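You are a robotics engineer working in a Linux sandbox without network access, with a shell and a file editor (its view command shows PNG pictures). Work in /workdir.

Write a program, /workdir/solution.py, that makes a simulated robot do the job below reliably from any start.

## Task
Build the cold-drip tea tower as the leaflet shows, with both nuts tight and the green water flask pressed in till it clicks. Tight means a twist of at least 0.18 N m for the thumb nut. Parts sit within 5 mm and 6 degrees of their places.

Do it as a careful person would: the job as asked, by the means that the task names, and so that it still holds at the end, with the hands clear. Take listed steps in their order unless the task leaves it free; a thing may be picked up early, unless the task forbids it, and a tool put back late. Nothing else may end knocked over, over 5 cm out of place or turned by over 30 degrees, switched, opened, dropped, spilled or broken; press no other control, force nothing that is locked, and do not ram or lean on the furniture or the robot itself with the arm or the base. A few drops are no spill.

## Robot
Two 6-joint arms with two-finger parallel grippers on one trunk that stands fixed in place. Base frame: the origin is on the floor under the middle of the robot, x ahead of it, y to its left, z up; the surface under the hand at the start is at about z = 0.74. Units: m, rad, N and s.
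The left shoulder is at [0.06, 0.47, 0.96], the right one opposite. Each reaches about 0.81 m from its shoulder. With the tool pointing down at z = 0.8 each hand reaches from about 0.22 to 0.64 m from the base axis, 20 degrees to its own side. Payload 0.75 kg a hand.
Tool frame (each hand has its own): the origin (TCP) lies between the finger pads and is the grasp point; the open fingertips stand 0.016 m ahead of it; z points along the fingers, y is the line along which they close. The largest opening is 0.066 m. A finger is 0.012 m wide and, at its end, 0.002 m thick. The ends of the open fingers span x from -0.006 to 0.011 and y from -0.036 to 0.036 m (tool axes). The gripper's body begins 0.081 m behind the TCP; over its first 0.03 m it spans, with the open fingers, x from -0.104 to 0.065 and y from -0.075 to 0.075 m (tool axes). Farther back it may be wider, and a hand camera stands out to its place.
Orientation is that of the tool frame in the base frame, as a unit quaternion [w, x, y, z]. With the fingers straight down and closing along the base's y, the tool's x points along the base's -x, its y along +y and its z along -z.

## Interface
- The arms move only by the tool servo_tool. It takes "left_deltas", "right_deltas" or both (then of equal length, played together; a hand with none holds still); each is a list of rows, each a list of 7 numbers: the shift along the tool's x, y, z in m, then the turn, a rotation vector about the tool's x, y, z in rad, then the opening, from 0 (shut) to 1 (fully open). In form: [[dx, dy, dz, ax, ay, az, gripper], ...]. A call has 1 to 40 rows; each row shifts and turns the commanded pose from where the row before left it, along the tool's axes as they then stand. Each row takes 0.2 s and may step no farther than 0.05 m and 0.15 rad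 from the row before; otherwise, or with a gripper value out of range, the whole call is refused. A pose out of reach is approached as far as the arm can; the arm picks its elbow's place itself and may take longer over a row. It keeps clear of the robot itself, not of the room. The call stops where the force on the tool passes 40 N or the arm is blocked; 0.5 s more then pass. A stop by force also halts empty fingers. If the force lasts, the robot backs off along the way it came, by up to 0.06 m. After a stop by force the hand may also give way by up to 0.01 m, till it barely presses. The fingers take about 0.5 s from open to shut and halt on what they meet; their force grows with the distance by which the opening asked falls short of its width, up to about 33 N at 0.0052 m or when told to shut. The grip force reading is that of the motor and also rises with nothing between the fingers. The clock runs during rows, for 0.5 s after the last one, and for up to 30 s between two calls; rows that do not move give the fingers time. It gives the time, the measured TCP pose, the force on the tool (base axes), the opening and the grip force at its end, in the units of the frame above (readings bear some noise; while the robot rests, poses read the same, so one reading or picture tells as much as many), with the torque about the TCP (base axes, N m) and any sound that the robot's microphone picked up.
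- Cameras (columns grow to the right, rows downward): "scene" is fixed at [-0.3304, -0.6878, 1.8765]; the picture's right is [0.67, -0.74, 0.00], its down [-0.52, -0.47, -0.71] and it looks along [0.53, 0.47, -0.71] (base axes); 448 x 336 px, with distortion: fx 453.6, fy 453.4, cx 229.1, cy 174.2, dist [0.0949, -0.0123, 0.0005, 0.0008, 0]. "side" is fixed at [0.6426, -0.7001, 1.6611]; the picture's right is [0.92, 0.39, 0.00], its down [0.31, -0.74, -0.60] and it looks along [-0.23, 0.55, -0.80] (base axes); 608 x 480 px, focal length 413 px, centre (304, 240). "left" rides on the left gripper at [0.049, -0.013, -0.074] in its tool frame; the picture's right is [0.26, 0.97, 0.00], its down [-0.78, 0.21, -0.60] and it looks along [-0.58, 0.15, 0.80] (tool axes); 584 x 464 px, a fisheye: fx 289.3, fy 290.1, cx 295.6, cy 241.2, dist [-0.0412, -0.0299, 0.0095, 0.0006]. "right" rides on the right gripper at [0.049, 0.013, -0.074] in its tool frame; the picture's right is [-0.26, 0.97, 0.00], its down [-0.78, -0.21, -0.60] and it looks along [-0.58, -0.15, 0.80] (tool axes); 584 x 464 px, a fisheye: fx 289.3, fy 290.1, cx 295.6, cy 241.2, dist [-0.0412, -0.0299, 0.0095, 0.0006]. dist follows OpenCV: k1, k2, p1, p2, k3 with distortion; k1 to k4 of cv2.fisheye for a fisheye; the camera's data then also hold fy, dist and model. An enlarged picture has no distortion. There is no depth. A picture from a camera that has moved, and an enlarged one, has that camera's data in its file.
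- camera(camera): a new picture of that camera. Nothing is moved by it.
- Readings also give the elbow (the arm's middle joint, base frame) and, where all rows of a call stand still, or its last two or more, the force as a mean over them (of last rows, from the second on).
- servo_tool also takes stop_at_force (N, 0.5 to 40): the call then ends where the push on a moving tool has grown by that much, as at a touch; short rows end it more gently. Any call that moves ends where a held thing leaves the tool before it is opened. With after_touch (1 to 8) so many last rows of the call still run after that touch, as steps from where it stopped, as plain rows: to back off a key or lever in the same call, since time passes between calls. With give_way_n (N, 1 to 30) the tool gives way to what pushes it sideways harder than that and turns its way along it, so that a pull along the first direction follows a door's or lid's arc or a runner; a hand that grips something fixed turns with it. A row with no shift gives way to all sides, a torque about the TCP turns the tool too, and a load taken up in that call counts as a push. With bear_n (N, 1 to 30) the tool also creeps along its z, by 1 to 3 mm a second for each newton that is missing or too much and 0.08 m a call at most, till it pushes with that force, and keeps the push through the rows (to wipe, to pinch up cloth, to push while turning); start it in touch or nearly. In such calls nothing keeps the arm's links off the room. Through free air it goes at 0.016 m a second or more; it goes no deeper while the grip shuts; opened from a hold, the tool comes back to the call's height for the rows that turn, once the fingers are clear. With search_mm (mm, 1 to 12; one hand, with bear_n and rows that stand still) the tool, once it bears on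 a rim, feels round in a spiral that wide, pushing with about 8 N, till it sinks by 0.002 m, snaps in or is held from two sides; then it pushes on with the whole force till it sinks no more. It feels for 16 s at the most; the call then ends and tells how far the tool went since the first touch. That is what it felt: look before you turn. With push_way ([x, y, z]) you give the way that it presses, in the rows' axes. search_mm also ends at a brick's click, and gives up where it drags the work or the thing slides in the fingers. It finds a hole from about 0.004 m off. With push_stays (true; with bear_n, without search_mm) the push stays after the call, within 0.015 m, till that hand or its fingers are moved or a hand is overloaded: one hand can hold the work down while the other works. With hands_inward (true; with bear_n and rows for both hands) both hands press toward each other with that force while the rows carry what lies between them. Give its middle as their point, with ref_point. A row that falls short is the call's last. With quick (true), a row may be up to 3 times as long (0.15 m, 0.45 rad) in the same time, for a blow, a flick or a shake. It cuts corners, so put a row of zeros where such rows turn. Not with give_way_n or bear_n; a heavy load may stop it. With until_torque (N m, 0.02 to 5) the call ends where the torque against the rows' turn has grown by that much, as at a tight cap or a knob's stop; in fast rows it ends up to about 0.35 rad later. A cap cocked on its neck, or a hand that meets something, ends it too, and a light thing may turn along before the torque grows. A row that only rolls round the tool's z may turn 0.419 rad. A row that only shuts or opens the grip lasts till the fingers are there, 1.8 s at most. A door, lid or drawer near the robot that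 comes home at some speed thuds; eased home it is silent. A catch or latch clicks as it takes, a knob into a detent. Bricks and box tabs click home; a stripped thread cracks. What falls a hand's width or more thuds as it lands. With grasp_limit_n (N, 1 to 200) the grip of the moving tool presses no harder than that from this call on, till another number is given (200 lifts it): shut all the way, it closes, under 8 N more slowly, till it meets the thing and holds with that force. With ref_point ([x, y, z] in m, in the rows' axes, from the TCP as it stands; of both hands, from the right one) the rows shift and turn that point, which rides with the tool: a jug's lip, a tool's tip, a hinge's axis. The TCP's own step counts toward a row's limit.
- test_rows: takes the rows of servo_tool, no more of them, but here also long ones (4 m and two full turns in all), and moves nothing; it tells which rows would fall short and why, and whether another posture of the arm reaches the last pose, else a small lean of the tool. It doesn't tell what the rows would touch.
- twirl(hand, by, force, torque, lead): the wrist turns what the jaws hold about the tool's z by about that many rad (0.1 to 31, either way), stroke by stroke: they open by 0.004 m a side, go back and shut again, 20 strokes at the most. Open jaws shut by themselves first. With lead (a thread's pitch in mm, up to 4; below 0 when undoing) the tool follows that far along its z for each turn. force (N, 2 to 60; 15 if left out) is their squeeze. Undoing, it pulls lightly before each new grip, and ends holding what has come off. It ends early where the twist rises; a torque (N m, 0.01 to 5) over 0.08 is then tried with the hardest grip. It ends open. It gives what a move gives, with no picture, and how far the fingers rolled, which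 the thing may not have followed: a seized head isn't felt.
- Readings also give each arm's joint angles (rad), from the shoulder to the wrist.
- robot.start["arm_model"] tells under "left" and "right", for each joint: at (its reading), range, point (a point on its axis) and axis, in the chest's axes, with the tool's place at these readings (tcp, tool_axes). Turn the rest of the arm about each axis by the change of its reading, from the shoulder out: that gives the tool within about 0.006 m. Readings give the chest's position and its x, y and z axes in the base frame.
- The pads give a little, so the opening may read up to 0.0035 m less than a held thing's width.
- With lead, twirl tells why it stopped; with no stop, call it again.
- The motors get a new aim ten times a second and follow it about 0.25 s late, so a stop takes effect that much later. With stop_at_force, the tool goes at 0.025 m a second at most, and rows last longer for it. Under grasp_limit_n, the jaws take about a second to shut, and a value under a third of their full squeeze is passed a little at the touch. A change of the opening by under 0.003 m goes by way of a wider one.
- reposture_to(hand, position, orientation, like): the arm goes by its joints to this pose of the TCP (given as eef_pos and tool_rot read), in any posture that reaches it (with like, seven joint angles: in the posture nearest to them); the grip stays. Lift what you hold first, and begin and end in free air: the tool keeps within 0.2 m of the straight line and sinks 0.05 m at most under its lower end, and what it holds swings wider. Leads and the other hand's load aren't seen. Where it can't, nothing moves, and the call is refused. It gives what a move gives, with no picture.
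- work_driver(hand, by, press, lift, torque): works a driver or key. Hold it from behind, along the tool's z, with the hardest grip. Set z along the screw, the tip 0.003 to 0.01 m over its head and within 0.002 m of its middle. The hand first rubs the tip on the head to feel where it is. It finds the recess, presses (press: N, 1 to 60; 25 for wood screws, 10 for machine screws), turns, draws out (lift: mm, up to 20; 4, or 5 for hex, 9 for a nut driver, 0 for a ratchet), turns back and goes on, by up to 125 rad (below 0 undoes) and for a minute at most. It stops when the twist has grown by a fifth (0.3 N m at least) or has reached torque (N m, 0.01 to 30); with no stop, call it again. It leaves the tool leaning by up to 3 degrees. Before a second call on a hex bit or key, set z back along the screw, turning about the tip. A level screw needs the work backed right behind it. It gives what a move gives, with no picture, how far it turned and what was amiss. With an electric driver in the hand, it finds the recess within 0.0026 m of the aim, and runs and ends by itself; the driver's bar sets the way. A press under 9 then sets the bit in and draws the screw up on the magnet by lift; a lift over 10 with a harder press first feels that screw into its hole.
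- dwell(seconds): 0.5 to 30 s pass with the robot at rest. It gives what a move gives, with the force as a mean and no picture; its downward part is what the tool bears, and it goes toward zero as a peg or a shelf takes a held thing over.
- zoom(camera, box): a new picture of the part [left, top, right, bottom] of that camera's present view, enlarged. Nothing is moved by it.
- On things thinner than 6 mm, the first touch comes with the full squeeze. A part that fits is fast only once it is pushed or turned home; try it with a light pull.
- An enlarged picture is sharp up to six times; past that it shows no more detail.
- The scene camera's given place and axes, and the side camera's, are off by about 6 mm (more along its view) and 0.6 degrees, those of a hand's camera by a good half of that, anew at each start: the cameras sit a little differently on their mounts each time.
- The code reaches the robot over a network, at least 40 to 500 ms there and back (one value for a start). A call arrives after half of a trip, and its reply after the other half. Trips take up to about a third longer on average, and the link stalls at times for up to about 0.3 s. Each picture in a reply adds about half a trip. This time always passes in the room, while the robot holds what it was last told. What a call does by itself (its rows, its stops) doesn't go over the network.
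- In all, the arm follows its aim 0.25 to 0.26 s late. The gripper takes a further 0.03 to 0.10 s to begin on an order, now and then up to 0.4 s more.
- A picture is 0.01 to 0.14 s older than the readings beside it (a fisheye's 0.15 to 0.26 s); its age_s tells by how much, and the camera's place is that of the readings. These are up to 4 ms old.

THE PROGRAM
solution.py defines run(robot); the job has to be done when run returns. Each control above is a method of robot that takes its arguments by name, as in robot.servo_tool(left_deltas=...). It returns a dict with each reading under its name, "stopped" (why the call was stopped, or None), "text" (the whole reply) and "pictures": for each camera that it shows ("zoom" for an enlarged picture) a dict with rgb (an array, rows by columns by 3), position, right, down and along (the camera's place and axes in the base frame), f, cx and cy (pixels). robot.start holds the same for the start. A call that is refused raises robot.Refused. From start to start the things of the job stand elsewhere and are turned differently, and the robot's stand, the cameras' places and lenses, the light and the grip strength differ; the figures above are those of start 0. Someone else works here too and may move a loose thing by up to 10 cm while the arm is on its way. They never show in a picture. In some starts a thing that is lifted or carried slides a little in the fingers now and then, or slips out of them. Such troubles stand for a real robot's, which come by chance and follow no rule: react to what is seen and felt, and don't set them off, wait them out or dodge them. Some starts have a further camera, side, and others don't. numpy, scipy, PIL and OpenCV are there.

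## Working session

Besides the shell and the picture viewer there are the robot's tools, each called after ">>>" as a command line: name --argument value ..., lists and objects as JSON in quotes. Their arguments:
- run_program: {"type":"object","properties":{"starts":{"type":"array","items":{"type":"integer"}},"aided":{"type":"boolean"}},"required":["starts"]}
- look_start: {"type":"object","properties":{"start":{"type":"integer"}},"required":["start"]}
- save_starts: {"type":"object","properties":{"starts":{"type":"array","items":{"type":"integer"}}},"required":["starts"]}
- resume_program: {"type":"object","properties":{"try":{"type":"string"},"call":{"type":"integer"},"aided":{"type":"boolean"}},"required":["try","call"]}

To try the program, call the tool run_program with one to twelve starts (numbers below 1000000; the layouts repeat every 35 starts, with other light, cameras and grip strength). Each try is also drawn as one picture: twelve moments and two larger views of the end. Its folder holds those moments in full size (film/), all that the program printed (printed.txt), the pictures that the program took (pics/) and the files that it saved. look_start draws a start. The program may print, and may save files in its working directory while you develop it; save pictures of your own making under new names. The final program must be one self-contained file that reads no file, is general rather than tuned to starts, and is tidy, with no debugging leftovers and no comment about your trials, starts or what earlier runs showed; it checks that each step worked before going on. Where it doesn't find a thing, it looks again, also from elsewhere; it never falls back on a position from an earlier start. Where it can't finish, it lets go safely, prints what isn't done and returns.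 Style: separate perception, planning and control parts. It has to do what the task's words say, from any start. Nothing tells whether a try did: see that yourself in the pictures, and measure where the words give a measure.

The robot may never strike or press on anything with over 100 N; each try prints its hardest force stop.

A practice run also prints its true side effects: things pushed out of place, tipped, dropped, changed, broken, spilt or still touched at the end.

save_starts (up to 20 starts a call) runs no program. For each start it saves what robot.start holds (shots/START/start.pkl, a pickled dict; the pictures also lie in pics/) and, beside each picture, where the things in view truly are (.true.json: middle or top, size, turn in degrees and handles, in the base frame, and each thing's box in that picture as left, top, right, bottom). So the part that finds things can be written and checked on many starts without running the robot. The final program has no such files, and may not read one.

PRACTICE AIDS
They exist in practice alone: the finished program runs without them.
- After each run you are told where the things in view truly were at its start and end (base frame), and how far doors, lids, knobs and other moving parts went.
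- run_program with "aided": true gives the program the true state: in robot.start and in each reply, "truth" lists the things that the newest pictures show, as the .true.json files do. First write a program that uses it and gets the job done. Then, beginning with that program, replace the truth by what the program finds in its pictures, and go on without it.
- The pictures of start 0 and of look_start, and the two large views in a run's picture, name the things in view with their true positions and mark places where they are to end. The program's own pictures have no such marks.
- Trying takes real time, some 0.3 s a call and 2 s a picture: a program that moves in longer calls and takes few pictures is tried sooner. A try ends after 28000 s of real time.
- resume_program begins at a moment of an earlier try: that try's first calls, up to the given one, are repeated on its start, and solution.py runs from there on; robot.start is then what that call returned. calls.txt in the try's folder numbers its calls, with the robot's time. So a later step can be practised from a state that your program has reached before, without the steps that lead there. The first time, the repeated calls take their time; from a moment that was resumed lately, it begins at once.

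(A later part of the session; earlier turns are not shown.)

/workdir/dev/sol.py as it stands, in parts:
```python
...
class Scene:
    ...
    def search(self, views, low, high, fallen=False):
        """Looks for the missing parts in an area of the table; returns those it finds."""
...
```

```bash
cd /workdir; ls runs/031_start159; cat runs/031_start159/printed.txt | head -60; ./lg 031_start159 740 765 | head -40; ./lg 031_start159 985 1035
```

```text
calls.txt
ck
film
film.png
log.txt
m
pics
printed.txt
sol_used.py
solution.py
Setback: the leaf chamber was upset on purpose
Setback: the nut doesn't get tight
Setback: the fingers keep slipping off the nut
Setback: the thumb nut doesn't sit right
Setback: the thumb nut doesn't sit right
Setback: the thumb nut doesn't sit right
Setback: the thumb nut doesn't sit right
Setback: the thumb nut doesn't sit right
Setback: the thumb nut doesn't sit right
Giving up: too many setbacks
Not done: thumb nut, thumb nut, brass dripper, green water flask, walnut lid
 740 1009 measure nut 0.81 change [-0.7 -0.4 0.4 2.4 -12.3 0.5] off seat [0.3 0.5 0.4 2.4 -12.3 0] true [530 -168 1030] y-146.0 t0
 740 1009 turning r c0.6 t42 sw120 at [535 -163 1039] q[0.3 0.6 1 0.7 1.4 -1.3]
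 741 1019 travel l 1 dq [-3.1 -4.3 2.1 1.5 -3 -9]
 742 1022 travel r 2 dq [-0.7 3.6 -12.1 -3 3.7 -4.5]
 743 1030 travel l 1 dq [5.5 4.9 -3.5 -6.2 -0.2 0.5]
 747 1031 measure nut 0.82 change [0.9 -1.2 0.6 -18.4 -14.8 0.4] off seat [0.3 -0.6 8 -18.4 -14.8 -0] true [530 -168 1030] y-146.0 t0
 748 1034 gap r (0.0475,) 47.1
 749 1035  nudge r [-2 1.3 -12] went [-2.2 1.8 -11.2] F [7.1 -0.3 2.2] 0.9
 750 1036  nudge r [0.2 -0.5 -12] went [-0.3 0.4 -10.8] F [7.2 0.1 0.4] -0.8
 751 1037  nudge r [0.6 -0.9 -12] went [-0.8 -0.2 -12.9] F [7.3 0.9 0.4] -0.7
 752 1038  nudge r [1.3 -0.7 -4.8] went [0.5 0.1 -5.4] F [6.2 -0.2 1.4] 0.6
 753 1039  nudge r [0.9 -0.7 0] went [0.5 -1.2 -1.2] F [5.2 -0.1 1.8] 1.1
 753 1039 lower r miss [0.2 0.5 1.8 2.2 17.9 -8.9] F [4.9 1.6 1.8]
 754 1040 gap r (0, 200) 27.1
 755 1041  nudge r [0.1 -0 -0.4] [0 0 -261.8] went [0.3 0.2 -0.1] F [5.2 -0.5 0.9] 0.2
 756 1042  nudge r [-0.2 -0.2 -0.2] [2.4 -0.8 -261.5] went [-0.3 0.4 0.1] F [4.3 -0.2 1.3] 0.7
 757 1043  nudge r [0.1 -0.6 -0.1] [16 0.8 -262.7] went [-0.2 0.2 -0.1] F [4.8 -0.8 0.2] -0.4
 758 1044  nudge r [0.2 -0.8 -0.4] [18.9 -2 -261.9] went [-0.4 0.5 0.1] F [4.8 0.6 1.2] 0.5
 759 1046  nudge r [0.5 -1.4 -0.1] [12.1 7.5 -257.3] went [0.5 -1 0.2] F [-4.8 -0.6 0.5] 1.1
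 760 1047  nudge r [-0 -0.4 0] [6.2 3.4 -264.7] went [0.3 -0.4 -0.1] F [-3.3 -0.6 -0.2] 0.2
 761 1048  nudge r [-0.3 0 -0.2] [7.9 1.6 -257.7] went [-0.4 -0.2 -0.2] F [-5.5 -0.1 -0.4] 0.3
 762 1049  nudge r [0 0.2 -0.2] [6.1 1.6 -265.4] went [0.5 -0.6 -0.1] F [-5.1 -1.4 0.3] 0.9
 762 1049 stroke 120 M [11 8 6 4 4 6 7 5] net [0 -1 -1 -1 0 1 0 -1] true [529 -167 1030] y89.0 t0
 763 1050 gap r (0.0475,) 47.2
 764 1056 travel r 5 dq [2.3 -4 2.3 -3.8 -3.9 -2.1]
 765 1056  nudge r [0.1 -0.6 -8.5] went [-0.4 -0.7 -8] F [1.3 0.2 1.7] 1.5
 765 1056 lower r miss [0.4 0.3 -0.5 1.2 10 -8.5] F [1.2 0.6 1.7]
 985 1365  nudge r [0.4 -0.4 -0.3] [5.4 7.8 -264.3] went [0.8 -1 -0] F [-3.9 -0.9 0.1] 0.6
 986 1366  nudge r [-0.3 0.6 -0.1] [6.9 -0.9 -256] went [0.2 -0.3 -0.1] F [-5.5 -0.4 -0.1] 0.6
 986 1366 stroke 120 M [5 8 5 5 6 9 9 6] net [-3 0 -1 1 0 2 2 -1] true [530 -167 1023] y-129.0 t0
 987 1368 gap r (0.0475,) 47.3
 988 1373 travel r 5 dq [-0.6 -2.3 -0.3 0 0.6 -4]
 989 1374  nudge r [0 0 -8.8] went [-0.3 -0.1 -9.1] F [1.1 -0.1 1.3] 1.2
 989 1374 lower r miss [0.3 0.6 0.4 -0.5 7.8 -7] F [1.1 0.3 1.3]
 990 1375 gap r (0, 200) 26.5
 991 1376  nudge r [0.4 -0.1 -0] [0 0 -261.8] went [0.4 0.1 -0.3] F [5.4 -0.3 0] -0.6
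 992 1377  nudge r [-0.1 -0.2 -0.5] [5.7 -3.8 -267.2] went [-0.7 0.1 0.2] F [5.1 -0.7 0.7] 0.1
 993 1378  nudge r [0.6 -0.4 -0.3] [13.4 0.1 -256.1] went [0.9 0.1 -0.1] F [4.2 -0.4 -0.7] -1.2
 994 1379  nudge r [-0.3 -0.6 -0.6] [16.1 2.4 -73.8] went [0.3 0.4 -0] F [5.4 -1.7 1.5] 0.8
 995 1380  nudge r [-0.5 -1 -0] [13.1 8.4 -71.1] went [-0.1 0.2 0.2] F [6.1 -1.6 0.5] -0.3
 996 1380  nudge r [-0.5 -1.1 -0.4] [1.6 3.7 -72.4] went [-0.7 0.4 0.1] F [5.4 -0.6 -0.5] -1.2
 997 1382  nudge r [0.2 -1.5 -0.6] [6.2 3.5 -71.3] went [0.3 -1.1 0.1] F [5.9 0.2 2] 1.3
 998 1383  nudge r [-0.1 -0.4 0.1] [0.4 4.7 -67.6] went [-0.7 0.7 -0] F [-2 -0.3 -0.1] 0.2
 999 1384  nudge r [0.6 -1.2 -0.3] [-4.8 1.1 -66.7] went [0.2 -1.1 0.2] F [-3.6 0.3 0.2] 0.6
 999 1384 stroke 69 M [7 11 17 22 22 18 15 7 5] net [-1 3 11 17 17 14 11 2 0] true [524 -170 1023] y-172.0 t1
1000 1385 gap r (0.0475,) 47.9
1001 1388 travel r 5 dq [1.5 0.8 -3.3 0.9 1.3 1]
1002 1389  nudge r [-0.1 -1 -7.7] went [1 -0.4 -5.4] F [1.4 -0.2 1.2] 1.0
1003 1390  nudge r [-1.1 -0.6 -2.3] went [-2.2 -0.8 -4.9] F [3.6 -0.3 2.3] 1.9
1004 1391  nudge r [1.1 0.3 0] went [0.3 -0.1 0.1] F [-3.9 -1 -1.4] -0.9
1005 1391  nudge r [0.8 0.4 0] went [0.7 0 0.9] F [-6.1 -0.8 -1.4] -0.6
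1005 1391 lower r miss [-0 0.4 1.5 -2.2 -2.7 -5] F [-5.5 -2.8 -1.4]
1006 1393 gap r (0, 200) 27.0
1007 1394  nudge r [-1 0.3 -0.2] [0 0 -261.8] went [-1.3 0.9 0.4] F [6.3 -0.6 0.6] -0.2
1008 1395  nudge r [0.3 -0.5 -0.3] [3.2 7.6 -82.7] went [-0.2 0.4 0.1] F [5.9 0.7 1.2] 0.5
1009 1396  nudge r [0.5 -0.9 -0.2] [9.1 5.5 -73.5] went [1 0.3 -0.1] F [5.3 0.5 1.1] 0.4
1009 1396 stroke 23 M [24 27 24] net [16 19 16] true [530 -169 1023] y-173.0 t0
1010 1397 gap r (0.0475,) 47.3
1011 1399 travel r 5 dq [0.9 -0.7 7.1 4.5 -6.7 -3]
1012 1400  nudge r [-0.1 -1 -5.7] went [-1.2 -1.6 -7.5] F [2 0 2.1] 1.9
1013 1401  nudge r [1.1 0.6 0] went [1.4 -0.2 2.7] F [-6 -0.4 -1.8] -1.0
1014 1402  nudge r [-0.3 0.8 0] went [-1.1 0.6 0.4] F [-0.3 -0.3 -0.3] -0.3
1015 1403  nudge r [0.8 0.1 -1.3] went [0 0 -0.1] F [-0.4 -0.4 1.2] 1.3
1016 1404  nudge r [0.8 0.1 -1.3] went [2.1 -0 1.5] F [-5 -0.7 -1.4] -0.7
1017 1404  nudge r [-1.3 0.2 -2.7] went [-0 0 -0.3] F [2.3 -0.8 1.8] 1.5
1018 1405  nudge r [-1.3 0.2 -2.5] went [-1 0.7 -0.5] F [1.3 -0.7 1] 0.9
1019 1406  nudge r [-0.3 -0.6 -2] went [-1.6 0.3 -4.4] F [3.8 -0.7 3.2] 2.8
1020 1407  nudge r [1.3 -0.8 0] went [0.7 -0.7 1] F [-5.4 0.2 -1.2] -0.6
1020 1407 lower r miss [0.6 0.1 1.4 2.4 -4.6 -6.2] F [-5.2 -1.6 -1.2]
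1021 1408 gap r (0, 200) 27.1
1022 1409  nudge r [-1.1 0.3 -0.1] [0 0 -69.8] went [-1.6 0.4 -0.1] F [7.5 -0.9 2] 1.1
1023 1410  nudge r [0.4 -0.1 0] [2 -5.7 -265.4] went [-0.4 1.1 0.1] F [6.3 -0.5 1] 0.3
1024 1411  nudge r [0.8 -1.2 -0.2] [15.2 3.2 -80.5] went [0.4 0.2 -0] F [6.5 -0 -0.4] -1.2
1025 1412  nudge r [0.4 -1.4 -0.6] [4.9 7.1 -69.9] went [0.9 -0 0.3] F [6.3 0.5 0.6] -0.2
1025 1412 stroke 27 M [8 26 26 10] net [0 18 18 2] true [528 -170 1023] y-173.0 t1
1026 1413 gap r (0.0475,) 47.5
1027 1415 travel r 5 dq [3.1 0.9 -5.9 -5.8 -0 9.5]
1028 1416  nudge r [-0.6 -0.8 -7.8] went [-1.1 -1.1 -7.9] F [2.6 0.4 1] 0.7
1028 1416 lower r miss [0.4 0.5 0.1 5.3 -0.8 -2.2] F [2.3 1.2 1]
1029 1417 gap r (0, 200) 27.0
1030 1418  nudge r [0.3 -0.1 -0.1] [0 0 -261.8] went [1.1 0.7 0] F [5.4 0.6 0.2] -0.5
1031 1419  nudge r [-0.8 -0.8 -0.4] [6.1 6.2 -80.4] went [-1.2 0.6 0.2] F [6.8 0.1 -0.1] -0.9
1032 1420  nudge r [0.4 -1.4 -0.6] [3.6 5.9 -75.6] went [-0.2 -0.3 -0] F [6.6 0.3 0.7] -0.1
1032 1420 stroke 23 M [24 21 22] net [16 13 14] true [528 -169 1023] y-174.0 t0
1033 1422 gap r (0.0475,) 46.8
1034 1424 travel r 5 dq [1.1 0.1 -1.9 -4.1 2.1 4.2]
1035 1425  nudge r [0 0 -7] went [0.4 -0.6 -4.7] F [1.9 -0.8 1.2] 1.0
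```

```bash
cd /workdir; for r in runs/031_* runs/029_* runs/028_*; do echo "== $r"; ./lg $(basename $r) | grep -E "stroke|turning" | grep -vE "stroke (120|9.|1..) M \[[0-9 -]*\] net \[(-?[0-9] ?)*\]" | cut -c1-150; done 2>&1 | head -230
```

```text
== runs/031_start108
 815 1102 turning r c0.6 t39 sw120 at [533 -178 1039] q[0.3 0.5 1 0.7 1.4 -1.2]
1059 1443 stroke 23 M [23 34 36] net [15 26 29] true [530 -168 1023] y152.0 t0
1067 1452 stroke 16 M [3 21 27 37] net [-5 14 19 29] true [529 -168 1023] y152.0 t0
1121 1513 turning r c1.2 t54 sw90 at [537 -44 1037] q[0.5 0.7 0.9 0.9 1.1 -1.1]
1400 1894 stroke 19 M [27 34] net [19 26] true [530 -32 1023] y-134.0 t0
1408 1903 stroke 12 M [22 33 38] net [14 25 30] true [529 -32 1023] y-137.0 t0
== runs/031_start122
 681 926 turning r c1.0 t48 sw90 at [527 -71 1038] q[0.5 0.6 1 0.7 1.1 -1.1]
 964 1331 stroke 46 M [19 18 11 24 17 23] net [12 11 4 19 13 19] true [529 -68 1023] y-175.0 t0
 972 1341 stroke 23 M [16 26 42] net [8 19 35] true [528 -69 1023] y-180.0 t0
 981 1351 stroke 20 M [9 20 25 30 34] net [1 12 17 23 27] true [528 -69 1023] y180.0 t0
1046 1421 turning l c1.0 t51 sw90 at [527 66 1038] q[-0.9 0.6 1 0.9 1.1 -1.2]
1333 1831 stroke 34 M [13 21 38] net [5 14 32] true [530 67 1023] y-60.0 t0
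1341 1841 stroke 4 M [41] net [33] true [531 67 1023] y-60.0 t0
== runs/031_start140
 697 1005 turning r c0.6 t36 sw120 at [477 -118 1039] q[0.5 0.5 1 0.6 1.4 -1.3]
 938 1365 stroke 38 M [5 22 26 34] net [-2 15 19 28] true [480 -118 1023] y107.0 t0
 943 1372 stroke 4 M [38] net [31] true [479 -118 1023] y106.0 t0
 999 1437 turning l c1.0 t48 sw90 at [479 16 1038] q[-1 0.6 1 0.7 1.1 -1.2]
1273 1850 stroke 83 M [5 4 0 13 23 32 42] net [-2 -1 -3 7 16 24 34] true [481 18 1023] y131.0 t0
1281 1862 stroke 12 M [8 19 37] net [1 12 30] true [480 18 1023] y131.0 t0
== runs/031_start142
 767 1056 turning r c0.6 t39 sw120 at [527 -168 1039] q[0.4 0.5 1 0.7 1.4 -1.4]
1014 1421 stroke 87 M [10 8 15 18 -4 21 30 32] net [3 1 9 14 -8 16 24 26] true [527 -169 1023] y13.0 t1
1021 1432 stroke 12 M [9 29 41] net [2 21 34] true [531 -168 1023] y12.0 t0
1070 1487 turning r c1.1 t54 sw90 at [527 -35 1037] q[0.5 0.7 0.9 0.9 1.1 -1.3]
1341 1877 stroke 42 M [24 3 24 29 28] net [15 -6 17 23 23] true [530 -33 1023] y16.0 t0
1349 1887 stroke 16 M [22 30 30 32] net [13 21 21 23] true [530 -32 1023] y2.0 t0
== runs/031_start147
 857 1358 turning r c0.5 t30 sw120 at [524 -212 1040] q[0.3 0.5 1.1 0.5 1.4 -1.2]
1099 1714 stroke 49 M [11 8 30 32] net [4 2 25 27] true [528 -218 1023] y-175.0 t0
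1106 1723 stroke 12 M [10 25 36] net [3 18 29] true [529 -218 1023] y-175.0 t0
1171 1786 turning r c1.0 t45 sw90 at [524 -81 1039] q[0.5 0.6 1 0.7 1.1 -1.1]
1444 2182 stroke 23 M [23 33 39] net [15 26 32] true [530 -82 1023] y-141.0 t0
1452 2191 stroke 12 M [22 32 34] net [14 24 26] true [530 -82 1023] y-141.0 t0
== runs/031_start149
 650 922 turning r c1.0 t51 sw90 at [482 -14 1038] q[0.6 0.6 1 0.8 1.1 -1.2]
 925 1357 stroke 12 M [27 28 30] net [20 21 23] true [479 -19 1023] y6.0 t0
 933 1366 stroke 16 M [7 25 29 37] net [0 18 22 30] true [479 -18 1023] y4.0 t0
1026 1508 turning l c0.6 t36 sw120 at [482 123 1039] q[-0.9 0.5 1 0.5 1.4 -1.3]
1271 1883 stroke 38 M [11 22 25 37] net [6 17 20 32] true [480 118 1023] y-125.0 t0
1276 1890 stroke 4 M [40] net [35] true [481 118 1023] y-126.0 t0
== runs/031_start150
 735 954 turning r c1.0 t48 sw90 at [532 -68 1038] q[0.5 0.6 1 0.8 1.1 -1.2]
 995 1327 stroke 19 M [33 40] net [27 34] true [530 -68 1023] y-39.0 t0
1003 1335 stroke 16 M [28 7 23 35] net [22 1 17 29] true [529 -68 1023] y-39.0 t0
1052 1388 turning l c1.0 t51 sw90 at [532 68 1038] q[-0.9 0.6 1 0.8 1.1 -1.2]
1328 1771 stroke 23 M [25 7 15] net [19 2 10] true [529 68 1023] y81.0 t0
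1334 1778 stroke 4 M [34] net [28] true [531 68 1023] y78.0 t0
1341 1786 stroke 4 M [39] net [33] true [531 68 1023] y76.0 t0
== runs/031_start152
 710 943 turning r c0.6 t36 sw120 at [480 -107 1039] q[0.5 0.5 1 0.6 1.4 -1.3]
 959 1284 stroke 23 M [20 31 29] net [14 25 23] true [479 -118 1023] y114.0 t0
 969 1293 stroke 24 M [30 20 13 22 19 26] net [24 14 7 16 13 20] true [478 -119 1023] y114.0 t0
 979 1303 stroke 24 M [29 14 10 14 20 28] net [23 8 4 8 14 22] true [479 -119 1023] y113.0 t0
1029 1356 turning l c1.0 t48 sw90 at [480 26 1038] q[-1 0.6 1 0.7 1.1 -1.1]
1316 1739 stroke 34 M [11 29 32] net [4 24 27] true [482 17 1023] y6.0 t0
1322 1746 stroke 8 M [34 31] net [27 24] true [479 18 1023] y6.0 t0
== runs/031_start155
 830 1286 turning r c0.6 t39 sw120 at [528 -172 1039] q[0.4 0.5 1 0.7 1.4 -1.3]
1072 1645 stroke 15 M [36] net [30] true [529 -168 1023] y54.0 t0
1079 1653 stroke 8 M [27 32] net [21 26] true [530 -168 1023] y53.0 t0
1173 1794 turning r c1.1 t54 sw90 at [529 -38 1037] q[0.5 0.7 0.9 0.9 1.1 -1.2]
1456 2206 stroke 68 M [13 7 -23 30 21 19] net [7 1 -27 25 15 13] true [521 -34 1024] y77.0 t1
1462 2215 stroke 19 M [3 35] net [-3 29] true [528 -32 1023] y76.0 t0
1472 2226 stroke 20 M [5 17 24 29 37] net [-1 11 18 23 31] true [528 -32 1023] y75.0 t0
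== runs/031_start159
 740 1009 turning r c0.6 t42 sw120 at [535 -163 1039] q[0.3 0.6 1 0.7 1.4 -1.3]
 999 1384 stroke 69 M [7 11 17 22 22 18 15 7 5] net [-1 3 11 17 17 14 11 2 0] true [524 -170 1023] y-172.0 t1
1009 1396 stroke 23 M [24 27 24] net [16 19 16] true [530 -169 1023] y-173.0 t0
1025 1412 stroke 27 M [8 26 26 10] net [0 18 18 2] true [528 -170 1023] y-173.0 t1
1032 1420 stroke 23 M [24 21 22] net [16 13 14] true [528 -169 1023] y-174.0 t0
1041 1431 stroke 27 M [4 24 27 25] net [-4 16 19 17] true [530 -168 1023] y-175.0 t0
1049 1440 stroke 27 M [10 25 25 17] net [2 17 17 9] true [529 -169 1023] y-175.0 t0
1061 1453 stroke 43 M [7 19 27 22 11 2 3 19] net [-1 11 19 14 3 -5 -4 13] true [525 -173 1023] y-174.0 t2
1074 1468 stroke 43 M [5 23 29 26 10 11 13 22] net [-3 15 21 18 2 4 6 16] true [525 -173 1023] y-175.0 t2
1083 1479 stroke 27 M [10 24 29 30] net [3 16 21 22] true [529 -169 1023] y-176.0 t0
1096 1493 stroke 43 M [4 23 26 26 5 11 10 22] net [-4 15 18 18 -3 4 3 16] true [526 -173 1023] y-175.0 t1
1102 1502 turning r c1.0 t39 sw120 at [535 -162 1031] q[0.4 0.6 1 0.7 1.4 -1.3]
1123 1536 stroke 39 M [17 22 28 20 11 6 11] net [12 17 23 15 6 1 5] true [526 -172 1023] y-176.0 t1
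1145 1566 stroke 38 M [16 26 24 21] net [5 17 15 12] true [529 -169 1023] y174.0 t0
1226 1696 turning r c1.0 t36 sw120 at [536 -162 1032] q[0.4 0.6 0.9 0.6 1.4 -1.3]
1314 1860 turning r c1.0 t45 sw120 at [536 -168 1031] q[0.3 0.5 1.1 0.8 1.4 -1.4]
1333 1900 turning r c1.1 t33 sw120 at [536 -166 1032] q[0.4 0.6 0.9 0.5 1.5 -1.2]
1352 1943 turning r c1.0 t48 sw120 at [536 -169 1031] q[0.3 0.5 1.1 0.8 1.3 -1.4]
1371 1987 turning r c1.2 t30 sw120 at [536 -166 1032] q[0.4 0.6 0.9 0.5 1.5 -1.2]
1390 2032 turning r c1.1 t51 sw120 at [537 -170 1030] q[0.3 0.5 1.2 0.9 1.3 -1.5]
== runs/029_start106
 652 1050 turning r c1.2 t57 sw90 at [528 -15 1037] q[0.6 0.7 0.8 0.9 1.1 -1.2]
 935 1522 stroke 58 M [16 17 19 30 2 6 7 15 21] net [9 10 13 25 -2 2 3 10 15] true [524 -21 1023] y-122.0 t1
 945 1538 stroke 24 M [32 26 23 10 8 25] net [25 19 16 3 1 18] true [526 -24 1023] y-124.0 t2
 953 1549 stroke 12 M [31 26 25] net [24 19 18] true [529 -19 1023] y-125.0 t0
1007 1620 turning l c0.7 t51 sw120 at [528 121 1038] q[-0.9 0.6 0.9 0.9 1.4 -1.4]
1273 2087 stroke 83 M [8 6 8 5 26 26 14] net [0 -2 2 2 20 19 7] true [528 119 1023] y169.0 t1
1280 2099 stroke 34 M [7 27 35] net [-1 19 28] true [520 118 1023] y168.0 t2
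1290 2113 stroke 24 M [25 26 29 8 21 16] net [17 18 21 0 13 8] true [524 118 1023] y163.0 t1
1297 2122 stroke 8 M [31 32] net [23 24] true [531 118 1023] y163.0 t0
== runs/029_start107
 728 900 turning r c0.6 t39 sw120 at [526 -167 1039] q[0.4 0.5 1 0.7 1.4 -1.4]
 970 1233 stroke 23 M [29 2 7] net [21 -6 0] true [529 -171 1023] y58.0 t1
 977 1240 stroke 23 M [34 24 6] net [26 16 -1] true [527 -173 1023] y54.0 t1
 984 1248 stroke 23 M [28 30 9] net [20 22 2] true [528 -172 1023] y53.0 t1
 991 1255 stroke 23 M [28 22 5] net [20 14 -2] true [527 -172 1023] y53.0 t1
 998 1262 stroke 19 M [31 29] net [23 21] true [529 -169 1023] y52.0 t0
1005 1270 stroke 12 M [24 31 38] net [16 23 30] true [529 -168 1023] y52.0 t0
1057 1322 turning r c1.2 t54 sw90 at [527 -34 1037] q[0.5 0.7 0.9 0.9 1.1 -1.3]
1359 1710 stroke 38 M [16 25 5 4] net [8 17 -2 -2] true [526 -33 1023] y38.0 t1
1366 1718 stroke 23 M [20 32 32] net [12 24 24] true [528 -33 1023] y34.0 t0
1376 1727 stroke 24 M [24 14 3 23 27 35] net [16 6 -5 15 19 27] true [528 -33 1023] y33.0 t0
== runs/029_start108
== runs/029_start110
 726 937 turning r c0.4 t30 sw150 at [478 -164 1039] q[0.4 0.5 1 0.5 1.6 -1.5]
 960 1251 stroke 12 M [24 30 36] net [17 23 29] true [480 -168 1023] y-117.0 t0
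 968 1260 stroke 16 M [7 23 33 39] net [0 16 26 32] true [480 -168 1023] y-118.0 t0
1020 1315 turning r c1.0 t45 sw90 at [480 -30 1038] q[0.6 0.6 1 0.7 1.1 -1.1]
1285 1679 stroke 23 M [27 32 42] net [18 24 35] true [480 -32 1023] y43.0 t0
1296 1690 stroke 24 M [9 21 21 27 32 31] net [0 12 12 19 24 24] true [479 -32 1023] y31.0 t0
== runs/029_start112
 924 1451 turning r c0.5 t30 sw120 at [525 -213 1040] q[0.3 0.5 1.1 0.5 1.4 -1.2]
1171 1876 stroke 46 M [10 19 20 25 29 27] net [3 13 14 19 23 22] true [528 -218 1023] y-170.0 t0
1178 1887 stroke 12 M [19 28 31] net [12 21 24] true [529 -218 1023] y-172.0 t0
1233 1956 turning r c1.0 t45 sw90 at [526 -80 1039] q[0.5 0.6 1 0.7 1.1 -1.1]
1498 2413 stroke 39 M [17 25 23 4 8 12 13] net [9 18 16 -2 2 7 8] true [529 -83 1023] y-136.0 t0
1505 2424 stroke 23 M [29 26 27] net [21 19 20] true [529 -83 1023] y-141.0 t0
1513 2435 stroke 16 M [13 19 30 33] net [5 11 22 25] true [530 -83 1023] y-141.0 t0
== runs/029_start119
 741 981 turning r c2.2 t57 sw60 at [572 -15 1037] q[0.6 0.7 0.8 0.7 0.8 -1]
 758 1011 stroke 60 M [7 1 6 4] net [0 -2 1 0] true [581 -17 1030] y-168.0 t0
 766 1023 stroke 60 M [4 -1 9 9] net [-1 -3 3 3] true [579 -18 1030] y126.0 t0
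 774 1035 stroke 60 M [8 -1 9 9] net [3 -3 3 2] true [582 -17 1030] y66.0 t1
 782 1047 stroke 60 M [7 5 6 9] net [2 3 -1 2] true [581 -17 1030] y8.0 t0
 791 1060 stroke 60 M [6 -1 10 10] net [0 -3 3 3] true [580 -18 1029] y-57.0 t0
 801 1074 stroke 60 M [5 -1 4 6] net [-1 -3 -3 -2] true [582 -17 1029] y-117.0 t0
 811 1088 stroke 60 M [3 -3 5 3] net [-2 -5 -1 -4] true [581 -17 1029] y-172.0 t0
 821 1101 stroke 60 M [4 2 8 11] net [-1 0 2 4] true [581 -18 1029] y123.0 t0
 830 1115 stroke 60 M [4 1 4 6] net [-1 -1 -2 -1] true [580 -18 1029] y63.0 t0
 838 1127 stroke 60 M [8 0 10 9] net [3 -2 4 2] true [580 -17 1028] y9.0 t0
 848 1141 stroke 60 M [6 1 7 11] net [1 -1 1 4] true [581 -17 1028] y-56.0 t0
 856 1153 stroke 60 M [5 3 7 11] net [0 1 1 4] true [581 -17 1028] y-116.0 t0
 864 1165 stroke 60 M [7 1 8 6] net [2 -1 2 -2] true [581 -17 1028] y-171.0 t0
 872 1177 stroke 60 M [9 1 7 12] net [4 -1 1 4] true [580 -18 1028] y124.0 t0
 883 1192 stroke 60 M [7 6 5 10] net [2 4 -1 2] true [579 -18 1027] y57.0 t0
 891 1204 stroke 60 M [8 2 4 9] net [3 0 -2 1] true [581 -17 1027] y-2.0 t0
 899 1216 stroke 60 M [7 -2 7 8] net [2 -4 1 0] true [580 -17 1027] y-61.0 t0
 907 1228 stroke 60 M [3 -3 9 5] net [-2 -5 3 -3] true [580 -18 1027] y-126.0 t0
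 916 1241 stroke 60 M [5 1 3 11] net [0 -1 -3 3] true [581 -17 1027] y174.0 t0
 925 1254 stroke 60 M [6 0 7 6] net [1 -2 1 -2] true [581 -17 1026] y117.0 t0
 935 1268 stroke 60 M [7 3 10 7] net [2 1 4 -1] true [581 -18 1026] y51.0 t0
 943 1280 stroke 60 M [8 1 6 9] net [3 -1 0 1] true [581 -17 1026] y-9.0 t0
 951 1292 stroke 60 M [8 1 3 4] net [3 -1 -3 -4] true [581 -17 1026] y-64.0 t0
 960 1304 stroke 60 M [7 -1 8 5] net [2 -3 2 -3] true [580 -17 1025] y-129.0 t0
 968 1316 stroke 60 M [6 1 7 5] net [1 -1 1 -3] true [580 -18 1025] y171.0 t0
 977 1329 stroke 60 M [4 0 6 8] net [-1 -2 0 1] true [581 -17 1025] y116.0 t0
 988 1344 stroke 60 M [10 3 8 9] net [5 1 2 2] true [581 -18 1025] y51.0 t0
 997 1357 stroke 60 M [6 3 10 13] net [1 1 4 6] true [580 -18 1025] y-17.0 t0
1006 1370 stroke 60 M [8 2 9 6] net [3 0 3 -2] true [581 -17 1024] y-75.0 t0
1014 1382 stroke 60 M [5 7 9 7] net [-1 5 3 -1] true [581 -17 1024] y-134.0 t0
1023 1395 stroke 60 M [6 1 4 6] net [0 -2 -2 -2] true [580 -18 1024] y160.0 t0
1031 1407 stroke 60 M [4 0 8 5] net [-2 -3 2 -3] true [581 -17 1024] y101.0 t0
1040 1420 stroke 60 M [6 4 10 4] net [1 1 4 -3] true [581 -17 1024] y45.0 t0
1048 1432 stroke 60 M [8 0 7 10] net [3 -3 1 3] true [581 -17 1023] y-20.0 t0
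1057 1445 stroke 60 M [9 0 5 6] net [3 -3 -1 -1] true [581 -17 1023] y-80.0 t0
1067 1459 stroke 60 M [6 2 9 21] net [0 -1 3 14] true [581 -18 1023] y-132.0 t0
1078 1473 stroke 24 M [24 21 8 7 16 2] net [18 15 2 2 11 -2] true [576 -22 1023] y-134.0 t1
1088 1485 stroke 60 M [3 4 22 15 18] net [-3 1 16 8 11] true [570 -22 1023] y-138.0 t2
1098 1498 stroke 24 M [28 24 2 9 16 17] net [22 18 -4 4 11 13] true [577 -22 1023] y-138.0 t1
1109 1510 stroke 24 M [27 23 4 1 8 12] net [21 17 -2 -4 3 8] true [576 -23 1023] y-139.0 t1
1119 1523 stroke 53 M [6 5 27 13 11] net [1 2 21 6 4] true [571 -23 1023] y-141.0 t2
1127 1534 stroke 49 M [5 7 27 31] net [0 4 21 24] true [571 -24 1023] y-142.0 t2
1138 1546 stroke 24 M [27 26 21 12 8 16] net [22 21 16 7 3 12] true [576 -23 1023] y-142.0 t1
1148 1557 stroke 24 M [24 26 7 9 7 14] net [19 21 2 4 2 10] true [576 -23 1023] y-142.0 t1
1154 1564 stroke 8 M [28 31] net [22 25] true [579 -18 1023] y-144.0 t0
1210 1628 turning l c1.1 t48 sw90 at [571 124 1038] q[-0.8 0.6 0.9 0.7 1.1 -1.2]
1484 2036 stroke 83 M [8 7 5 9 21 35 41] net [0 0 1 2 12 26 33] true [581 118 1023] y-177.0 t0
1491 2045 stroke 12 M [12 29 32] net [4 21 24] true [579 118 1023] y-177.0 t0
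== runs/029_start121
 650 1027 turning r c0.6 t39 sw120 at [484 -113 1039] q[0.5 0.5 1 0.6 1.5 -1.3]
 906 1450 stroke 23 M [19 28 32] net [12 21 25] true [480 -118 1023] y-177.0 t0
 912 1458 stroke 8 M [33 36] net [26 29] true [480 -118 1023] y179.0 t0
 964 1528 turning l c1.1 t48 sw90 at [486 20 1038] q[-1 0.6 0.9 0.7 1.2 -1.1]
1233 1980 stroke 27 M [18 22 29 32] net [11 16 23 26] true [481 17 1023] y16.0 t0
1241 1990 stroke 16 M [29 9 16 31] net [22 2 9 24] true [477 17 1023] y14.0 t1
== runs/029_start122
 852 1056 turning r c1.0 t48 sw90 at [528 -71 1038] q[0.5 0.6 1 0.7 1.1 -1.1]
1131 1454 stroke 38 M [23 16 21 33] net [15 8 15 28] true [528 -68 1023] y-166.0 t0
1137 1462 stroke 4 M [36] net [28] true [530 -68 1023] y-167.0 t0
1184 1512 turning l c1.0 t51 sw90 at [528 66 1038] q[-0.9 0.6 1 0.9 1.1 -1.2]
1470 1920 stroke 83 M [9 7 1 9 25 34 24] net [1 0 -3 3 17 26 16] true [529 68 1023] y-102.0 t0
1476 1929 stroke 4 M [41] net [33] true [532 68 1023] y-102.0 t0
1481 1936 stroke 4 M [41] net [33] true [532 68 1023] y-102.0 t0
== runs/029_start18
 688 936 turning r c0.6 t51 sw120 at [484 -60 1038] q[0.5 0.6 1 0.8 1.4 -1.3]
 958 1331 stroke 20 M [8 17 22 28 33] net [0 9 14 20 25] true [479 -69 1023] y-89.0 t0
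1018 1399 turning l c0.7 t48 sw120 at [481 76 1038] q[-1 0.6 1 0.8 1.4 -1.4]
1282 1779 stroke 40 M [2 6 18 22 28 26 7 15 10 20] net [-5 -1 11 15 21 19 1 9 4 15] true [471 69 1023] y72.0 t2
1293 1791 stroke 24 M [14 11 15 25 32 27] net [8 4 8 18 25 20] true [480 68 1023] y71.0 t0
== runs/029_start19
 680 920 turning r c0.6 t42 sw120 at [536 -162 1039] q[0.3 0.6 1 0.7 1.4 -1.3]
 930 1290 stroke 39 M [18 29 11 13 26 26 33] net [10 21 4 6 19 19 27] true [529 -168 1023] y-161.0 t0
 938 1300 stroke 8 M [36 40] net [28 32] true [531 -168 1023] y-164.0 t0
 995 1361 turning r c1.3 t54 sw90 at [534 -29 1037] q[0.5 0.7 0.8 0.9 1.2 -1.2]
1267 1758 stroke 15 M [37] net [29] true [531 -32 1023] y-94.0 t0
1273 1766 stroke 4 M [37] net [29] true [530 -32 1023] y-95.0 t0
== runs/029_start44
 611 732 turning r c1.0 t51 sw90 at [482 -15 1038] q[0.6 0.6 1 0.8 1.1 -1.3]
 884 1118 stroke 34 M [13 26 32] net [5 19 26] true [479 -18 1023] y-10.0 t0
 890 1125 stroke 4 M [43] net [35] true [479 -18 1023] y-12.0 t0
 939 1180 turning l c0.5 t36 sw120 at [481 122 1039] q[-0.9 0.5 1 0.5 1.4 -1.3]
1186 1508 stroke 42 M [10 18 23 28 29] net [4 12 17 23 24] true [480 118 1023] y-91.0 t0
1193 1516 stroke 8 M [29 34] net [23 28] true [480 118 1023] y-91.0 t0
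== runs/029_start76
 759 1269 turning r c0.6 t45 sw120 at [573 -209 1038] q[0.2 0.6 1 0.7 1.3 -1.4]
1002 1688 stroke 61 M [4 5 18 25 20 25 26] net [-3 -1 13 21 16 21 23] true [578 -218 1023] y-148.0 t0
1014 1705 stroke 28 M [15 11 16 20 21 31 29] net [8 4 9 13 14 24 23] true [577 -219 1023] y-149.0 t1
1068 1782 turning r c1.2 t54 sw90 at [572 -74 1037] q[0.4 0.7 0.8 0.8 1.1 -1.2]
1338 2248 stroke 84 M [7 8 1 16 25 21 27 29 15 21] net [0 3 -2 10 18 14 20 21 7 13] true [575 -82 1023] y49.0 t1
1344 2259 stroke 8 M [33 30] net [26 23] true [578 -82 1023] y49.0 t0
1354 2272 stroke 24 M [27 28 13 16 25 22] net [20 21 6 9 18 16] true [574 -84 1024] y48.0 t1
1361 2282 stroke 8 M [35 33] net [28 26] true [579 -82 1023] y48.0 t0
== runs/028_start10
 671 828 turning r c0.9 t47 sw90 at [530 -77 1044] q[0.5 0.6 1 0.8 1.2 -1.2]
 941 1219 stroke 61 M [14 30 30 28 16 -1 51] net [7 24 24 23 12 -5 45] true [530 -68 1023] y-43.0 t0
 948 1229 stroke 4 M [33] net [26] true [530 -68 1023] y-42.0 t0
1011 1313 turning l c0.9 t50 sw90 at [521 67 1044] q[-0.9 0.6 1 0.7 1.2 -1.2]
1291 1696 stroke 60 M [11 8 11 40] net [5 3 9 35] true [530 68 1023] y23.0 t0
1298 1706 stroke 19 M [-8 34] net [-14 28] true [533 68 1023] y23.0 t1
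== runs/028_start11
 696 1068 turning r c0.5 t44 sw120 at [486 -122 1045] q[0.4 0.5 1.1 0.7 1.4 -1.3]
 946 1475 stroke 23 M [21 29 36] net [13 21 29] true [480 -118 1023] y-66.0 t0
```

```bash
cd /workdir; cat src/20_parts.py; sed -n 1003,1012p runs/031_start159/calls.txt | cut -c1-300; for r in 159 108 140 152; do ./lg 031_start$r | awk '/turning/{f=1} /STEP brass/{f=0} f&&/gap . \(0, 200/{printf "%s ",$NF}'; echo; done
```

```text
# ======================================================================================
# Geometry: the robot's body
# ======================================================================================

FINGER = Hull([(x, y, z) for x, z, ys in (
    (-3, 16, (0, 2)), (9, 16, (0, 2)), (-21, -38, (5, 23)), (20, -38, (5, 23)),
    (-27, -58, (7, 27)), (23, -58, (7, 27)), (-21, -80, (8, 27)), (21, -80, (8, 27))) for y in ys])
PAD = np.array([3, 0, 9]) * MM
FINGER_PIECES = (FINGER, box((15, 30), (6, 27), (-64, -44)))
HAND_PIECES = (
    box((-20, 20), (-76, 76), (-110, -80)),
    box((-34, 34), (-34, 34), (-225, -85)),
    Hull([(x, y, z) for x, z in ((-35, -110), (-88, -94), (-103, -100), (-113, -122), (-72, -144),
                                 (-35, -137)) for y in (-24, 24)]))
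CAMERA_PIECE = Hull([(x, y, z) for x, z in ((30, -86), (58, -76), (66, -87), (53, -99), (30, -94))
                     for y in (-12, 12)])
THROAT = box((-20, 20), (-30, 30), (-80, -55))  # between the fingers' roots
ARM_PIECE = box((-30, 30), (-34, 34), (-30, 300))
SHOULDER = Hull([about_z(k * np.pi / 5) @ (105, 0, z) for k in range(10) for z in (-150, 60)])
PLATFORM = box((-400, 205), (-700, 700), (600, 835))


def finger_frames(gap):
    """The frames of the two fingers in the tool frame; one is the other's mirror image."""
    return [pose((0, side * gap / 2, 0), np.diag([1, side, 1])) for side in (1, -1)]


def hand_pieces(side, gap):
    """The hand's solids in the tool frame: the fingers first."""
    return ([Placed(piece, frame) for piece in FINGER_PIECES for frame in finger_frames(gap)]
            + [Placed(piece, pose()) for piece in HAND_PIECES]
            + [Placed(CAMERA_PIECE, pose((0, -14 * MM * SIDES[side], 0)))])


def arm_pieces(chain, q, gap):
    """The solids of a hand, its forearm and its upper arm in the base frame."""
    tool = chain.tool(q)
    return ([Placed(piece.solid, tool @ piece.frame) for piece in hand_pieces(chain.side, gap)]
            + [Placed(ARM_PIECE, frame) for frame in chain.limbs(q)])


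# ======================================================================================
# Geometry: the parts
# ======================================================================================

POST_OFFSET = 68
WOOD = (0.33, -0.3, -0.3)
BRASS = (0.22, -0.65, -0.25)


def resting(shape, axes):
    """The pose in which a shape, so turned, touches the floor with its middle about over the origin."""
    return pose((-(axes @ shape.middle)[0], 0, -(shape.skin @ axes[2]).min()), axes)


class Kind:
    """What is known of a kind of part beforehand.

    `tint` is its colour against the mat's, as the logarithms of red/green, blue/green and
    brightness. `period` is the least turn that leaves it the same: 0 if it is round.
    `rest` is how it is laid out on the table.
    """

    def __init__(self, name, shape, tint, period=0.0, tilt=0.0):
        self.name, self.shape, self.period = name, shape, period
        self.tint, self.rest = np.array(tint), resting(shape, about_y(tilt))

    def rests(self):
        """All the ways in which it may come to lie after a fall."""
        if 0 < self.period < 2 * np.pi or isinstance(self.shape.solids[0], Ball):
            return [self.rest]
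        section = np.mgrid[-0.04:0:0.5 * MM, 0:1, 0:0.1:0.5 * MM].reshape(3, -1).T
        section = section[self.shape.distance(section) <= 0][:, ::2]
        centre = [0, np.average(section[:, 1], weights=section[:, 0])]
        outline = np.vstack([section, section * [-1, 1]]) - centre
        corners = outline[ConvexHull(outline).vertices]
        sides = unit(np.roll(corners, -1, 0) - corners)
        steady = np.maximum((unit(corners) * sides).sum(1), -(unit(np.roll(corners, -1, 0)) * sides).sum(1)) < -0.12
        return [resting(self.shape, about_y(tilt)) for tilt in np.sort(heading(sides[steady])) if tilt > -0.01]

    @property
    def leans(self):
        """The tilts at which it may be let go, the best first; a flat part tips onto its foot by itself."""
        tilts = [np.arccos(rest[2, 2]) for rest in self.rests if rest[2, 2] > -0.1]
        return tilts if len(tilts) > 1 else np.radians(range(0, 81, 5))


def square(width, heights, x=0.0, bevel=0.0):
    return Prism((width, width), heights, bevel, x, bevel)


def board(*holes):
    return Shape(Prism((180, 56), (0, 12), 8.5, bevel=1), holes=holes)


PLINTH = Kind("marble plinth", Shape(
    Prism((190, 110), (0, 30), 12, bevel=2),
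    holes=[bore(64, (25, 30))] + [hole for x in (POST_OFFSET, -POST_OFFSET) for hole in (
        square(16.6, (6, 28.4), x), Countersink((19.8, 19.8), (28.4, 30), x=x))]),
    (-0.04, -0.17, -0.05), np.pi)
POST = Kind("post", Shape(
    square(16, (0, 26), bevel=0.7), square(22, (24, 134), bevel=0.5),
    square(16, (132, 252), bevel=0.5), Lathe((0, 250), (3.9, 250), (3.9, 276.5), (0, 277))),
    WOOD, np.pi / 2, tilt=np.pi / 2)
SQUARE_SHELF = Kind("square-holed shelf", board(
    *[square(17.4, (0, 12), x) for x in (POST_OFFSET, -POST_OFFSET)], bore(37.6, (0, 12))),
    WOOD, np.pi)
ROUND_SHELF = Kind("round-holed shelf", board(
    *[bore(10.2, (0, 12), x) for x in (POST_OFFSET, -POST_OFFSET)], bore(23.3, (0, 12))),
    WOOD, np.pi)
CARAFE = Kind("glass carafe", Shape(Lathe(
    (0, 0), (27.5, 0), (30.5, 2), (30.5, 52), (25, 66), (25, 85), (21.5, 85), (21.5, 66), (27, 52),
    (27, 5), (0, 5))), (-0.04, -0.06, -0.15))
FUNNEL = Kind("china funnel", Shape(Lathe(
    (4, 0), (20, 0), (21, 8), (27, 8), (27, 20), (26, 20), (4, 7))), (0.11, -0.15, 0.25))
CHAMBER = Kind("leaf chamber", Shape(Lathe(
    (0, 0), (17, 0), (17.5, 14.5), (27, 14.5), (27, 75), (23.3, 75), (23.3, 20), (0, 18))),
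    (0.43, -0.63, -0.4))
SIEVE = Kind("sieve", Shape(Lathe(
    (0, 0), (20.7, 0), (22, 2), (22, 48), (27, 48), (27, 57), (26, 58), (18.8, 58), (18.8, 48),
    (20.5, 46), (20.5, 4), (0, 4))), (0.08, -0.12, -0.05))
TEA_BALL = Kind("tea ball", Shape(Ball(13.5)), (0.03, -0.46, -0.25))
SPREADER = Kind("drip spreader", Shape(Lathe(
    (0, 0), (16.5, 0), (17.5, 6.5), (26, 6.5), (26, 17), (23, 17), (20, 11), (0, 8))), (-0.15, 0.2, -0.1))
NUT = Kind("thumb nut", Shape(Lathe(
    (4.2, 0), (13.4, 0), (13.7, 16), (7.1, 24), (0, 26), (0, 16), (4.2, 16))), BRASS)
KNOB = Kind("dripper's knob", Shape(Placed(
    Lathe((0, 20), (2.3, 20), (2.3, 28), (5.7, 28), (5.7, 33.2), (0, 33.2)),
    pose(UP * 26.3 * MM, about_x(np.pi / 2)))), (0, 0, -0.8))
DRIPPER = Kind("brass dripper", Shape(Lathe(
    (0, 0), (9.7, 0), (11, 2), (11, 18), (22, 18), (22, 40), (17.4, 40), (16.2, 39), (16.2, 27.3),
    (0, 27.3)), *KNOB.shape.solids), BRASS, 2 * np.pi)
FLASK = Kind("green water flask", Shape(Lathe(
    (0, 0), (15.5, 0), (15.3, 15), (30, 30), (30, 88), (26.5, 88), (26.5, 30.5), (3, 15), (0, 15))),
    (-0.39, -0.4, -0.25))
LID = Kind("walnut lid", Shape(
    Lathe((0, 0), (23, 0), (25, 8), (0, 8)), Prism((60, 60), (7, 13), 30, bevel=1),
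    Prism((16.6, 16.6), (10, 27), 8.3, bevel=1.2)), WOOD)
DISH = Kind("tiny dish", Shape(Lathe(
    (0, 0), (18, 0), (27.5, 12), (25.5, 12), (17, 3), (0, 3))), (0.05, -0.17, 0.35))
STOCK = {PLINTH: 1, POST: 2, SQUARE_SHELF: 1, ROUND_SHELF: 1, CARAFE: 1, FUNNEL: 1, CHAMBER: 1,
         SIEVE: 1, TEA_BALL: 1, SPREADER: 1, NUT: 2, DRIPPER: 1, FLASK: 1, LID: 1, DISH: 1}


class Thing(Placed):
    """A part, and where it is believed to be."""

    def __init__(self, kind, frame):
        super().__init__(kind.shape, frame)
        self.kind = kind

    def spin_like(self, frame):
        """Turns a round part about its own axis till it is as near to `frame` as may be."""
        if not self.kind.period:
            self.frame = spun(self.frame, heading(frame[:3, 0] @ self.frame[:3, :3]))

    def face(self, way):
        """Turns a post, which is too slim for its turn to show, square to what holds it."""
        if self.kind is POST:
            self.frame = spun(self.frame, wrap(heading(way @ self.frame[:3, :3]), POST.period))


1003 1389.7 s servo_tool
1004 1390.6 s servo_tool
1005 1391.4 s servo_tool
1006 1393.0 s servo_tool
1007 1394.2 s servo_tool
1008 1395.1 s servo_tool
1009 1395.9 s servo_tool
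1010 1397.4 s servo_tool
1011 1399.2 s servo_tool
1012 1400.1 s servo_tool
27.1 26.1 27.3 27.0 26.3 27.1 26.7 26.1 27.3 27.2 26.5 26.5 26.5 27.1 26.5 26.6 27.0 26.5 26.5 27.0 27.1 27.0 27.1 26.8 27.1 27.2 27.2 26.9 26.7 27.2 27.2 26.5 26.6 26.7 26.7 26.5 26.5 26.2 
25.8 26.0 26.6 26.1 26.0 26.9 26.4 26.1 27.1 26.1 26.3 27.0 26.1 26.3 26.9 26.3 25.9 27.0 26.1 26.5 27.3 26.0 27.0 25.9 26.9 26.1 26.9 26.2 26.2 26.4 26.4 26.4 26.4 26.9 26.4 26.4 25.9 26.3 26.2 26.2 26.2 26.4 26.3 26.6 26.1 26.7 26.2 
26.2 26.5 27.3 26.6 26.5 27.2 26.8 26.1 27.3 26.5 26.4 27.3 26.8 26.5 27.3 27.1 26.3 27.3 26.4 26.2 27.3 26.4 26.7 26.7 26.1 26.9 26.1 26.9 25.9 27.0 25.8 27.1 26.0 27.3 26.0 26.9 26.1 27.3 25.9 26.9 26.3 27.1 26.0 27.1 26.2 27.0 26.9 
26.3 27.3 26.6 26.4 27.0 26.6 26.2 26.9 26.7 26.0 27.2 26.7 26.5 27.2 26.7 26.5 27.1 26.6 26.6 26.9 27.2 27.1 26.0 27.2 25.9 27.5 25.9 27.1 25.8 27.1 26.1 27.0 26.0 26.9 26.5 27.3 26.1 27.1 26.3 27.3 25.8 27.1 26.3 27.1 26.2 27.2 25.9 26.5 
```

```bash
cd /workdir; cat > dev/nutgap.py <<'E'
import re,glob,numpy as np
rows=[];series=[]
for f in sorted(glob.glob('runs/0[23][0-9]_start*/log.txt')):
    if f<'runs/028': continue
    yaw=None;gap=None;cur=None
    for l in open(f):
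        if ' turning ' in l: cur=[];series.append((f,cur));yaw=None
        m=re.search(r'gap . \(0, 200\) ([\d.]+)',l)
        if m: gap=float(m[1])
        m=re.search(r'stroke (\d+) M \[(.*?)\] net \[(.*?)\] true \[(.*?)\] y(\S+)',l)
        if m:
            net=[int(x) for x in m[3].split()];y=float(m[5])
            if yaw is not None:
                cur.append((yaw,gap))
                d=(yaw-y+180)%360-180
                if abs(d)<15: rows.append((gap,max(net),d,f[5:-8],net))
            yaw=y
for n in (4,5,6,7,8,9,10,12,14,16,18,20):
    res=[];amp=[]
    for f,c in series:
        if len(c)<12: continue
        y,g=np.array(c).T;A=np.c_[np.ones(len(y)),np.cos(n*np.radians(y)),np.sin(n*np.radians(y))]
        x=np.linalg.lstsq(A,g,rcond=None)[0];res.append((g-A@x).std());amp.append(np.hypot(*x[1:]))
    print(n,np.median(res).round(2),np.median(amp).round(2))
rows.sort()
for lo in np.arange(25.6,27.6,.2):
    r=[x for x in rows if lo-.01<=x[0]<lo+.19]
    if r: print(round(lo,1),len(r),'max net',sorted(x[1] for x in r),'turned',[int(x[2]) for x in r])
import pickle;pickle.dump(series,open('/tmp/series.pkl','wb'))
E
python3 dev/nutgap.py
```

```text
4 0.44 0.49
5 0.46 0.14
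6 0.27 0.59
7 0.43 0.16
8 0.45 0.32
9 0.47 0.12
10 0.17 0.59
12 0.47 0.32
14 0.22 0.49
16 0.44 0.35
18 0.3 0.48
20 0.45 0.35
25.6 2 max net [28, 29] turned [1, 0]
25.8 14 max net [21, 21, 21, 21, 22, 23, 26, 29, 31, 33, 33, 34, 35, 38] turned [5, 5, 2, 0, 1, 5, 1, 6, 1, 8, 0, 2, 2, 1]
26.0 18 max net [20, 23, 24, 24, 24, 25, 26, 26, 27, 27, 28, 28, 28, 30, 32, 33, 34, 41] turned [0, 1, 0, 4, 1, 14, 1, 3, 0, 14, 1, 2, 1, 3, 0, 0, 1, 1]
26.2 11 max net [21, 21, 22, 23, 25, 28, 28, 30, 31, 35, 43] turned [2, 0, 1, 2, 0, 0, 3, 1, 1, 2, 1]
26.4 12 max net [22, 24, 24, 26, 27, 29, 29, 30, 31, 33, 35, 40] turned [0, 0, 0, 5, 2, 2, 0, 0, 0, 2, 1, 0]
26.6 7 max net [16, 24, 25, 25, 27, 29, 30] turned [4, 0, 14, 14, 14, 4, 0]
26.8 12 max net [17, 18, 18, 24, 24, 25, 26, 29, 29, 30, 32, 36] turned [0, 2, 12, 1, 1, 4, -1, 0, 2, 0, 1, 3]
27.0 18 max net [16, 18, 19, 19, 19, 21, 24, 24, 26, 26, 27, 28, 30, 30, 31, 33, 36, 37] turned [1, 1, 11, 0, 0, 3, 1, 0, -1, 1, 1, 2, -1, 1, 0, 2, 3, 5]
27.2 11 max net [17, 21, 21, 22, 23, 23, 26, 29, 30, 34, 38] turned [7, 0, 1, 1, 1, 3, 1, 0, 1, 0, 1]
27.4 1 max net [25] turned [1]
```

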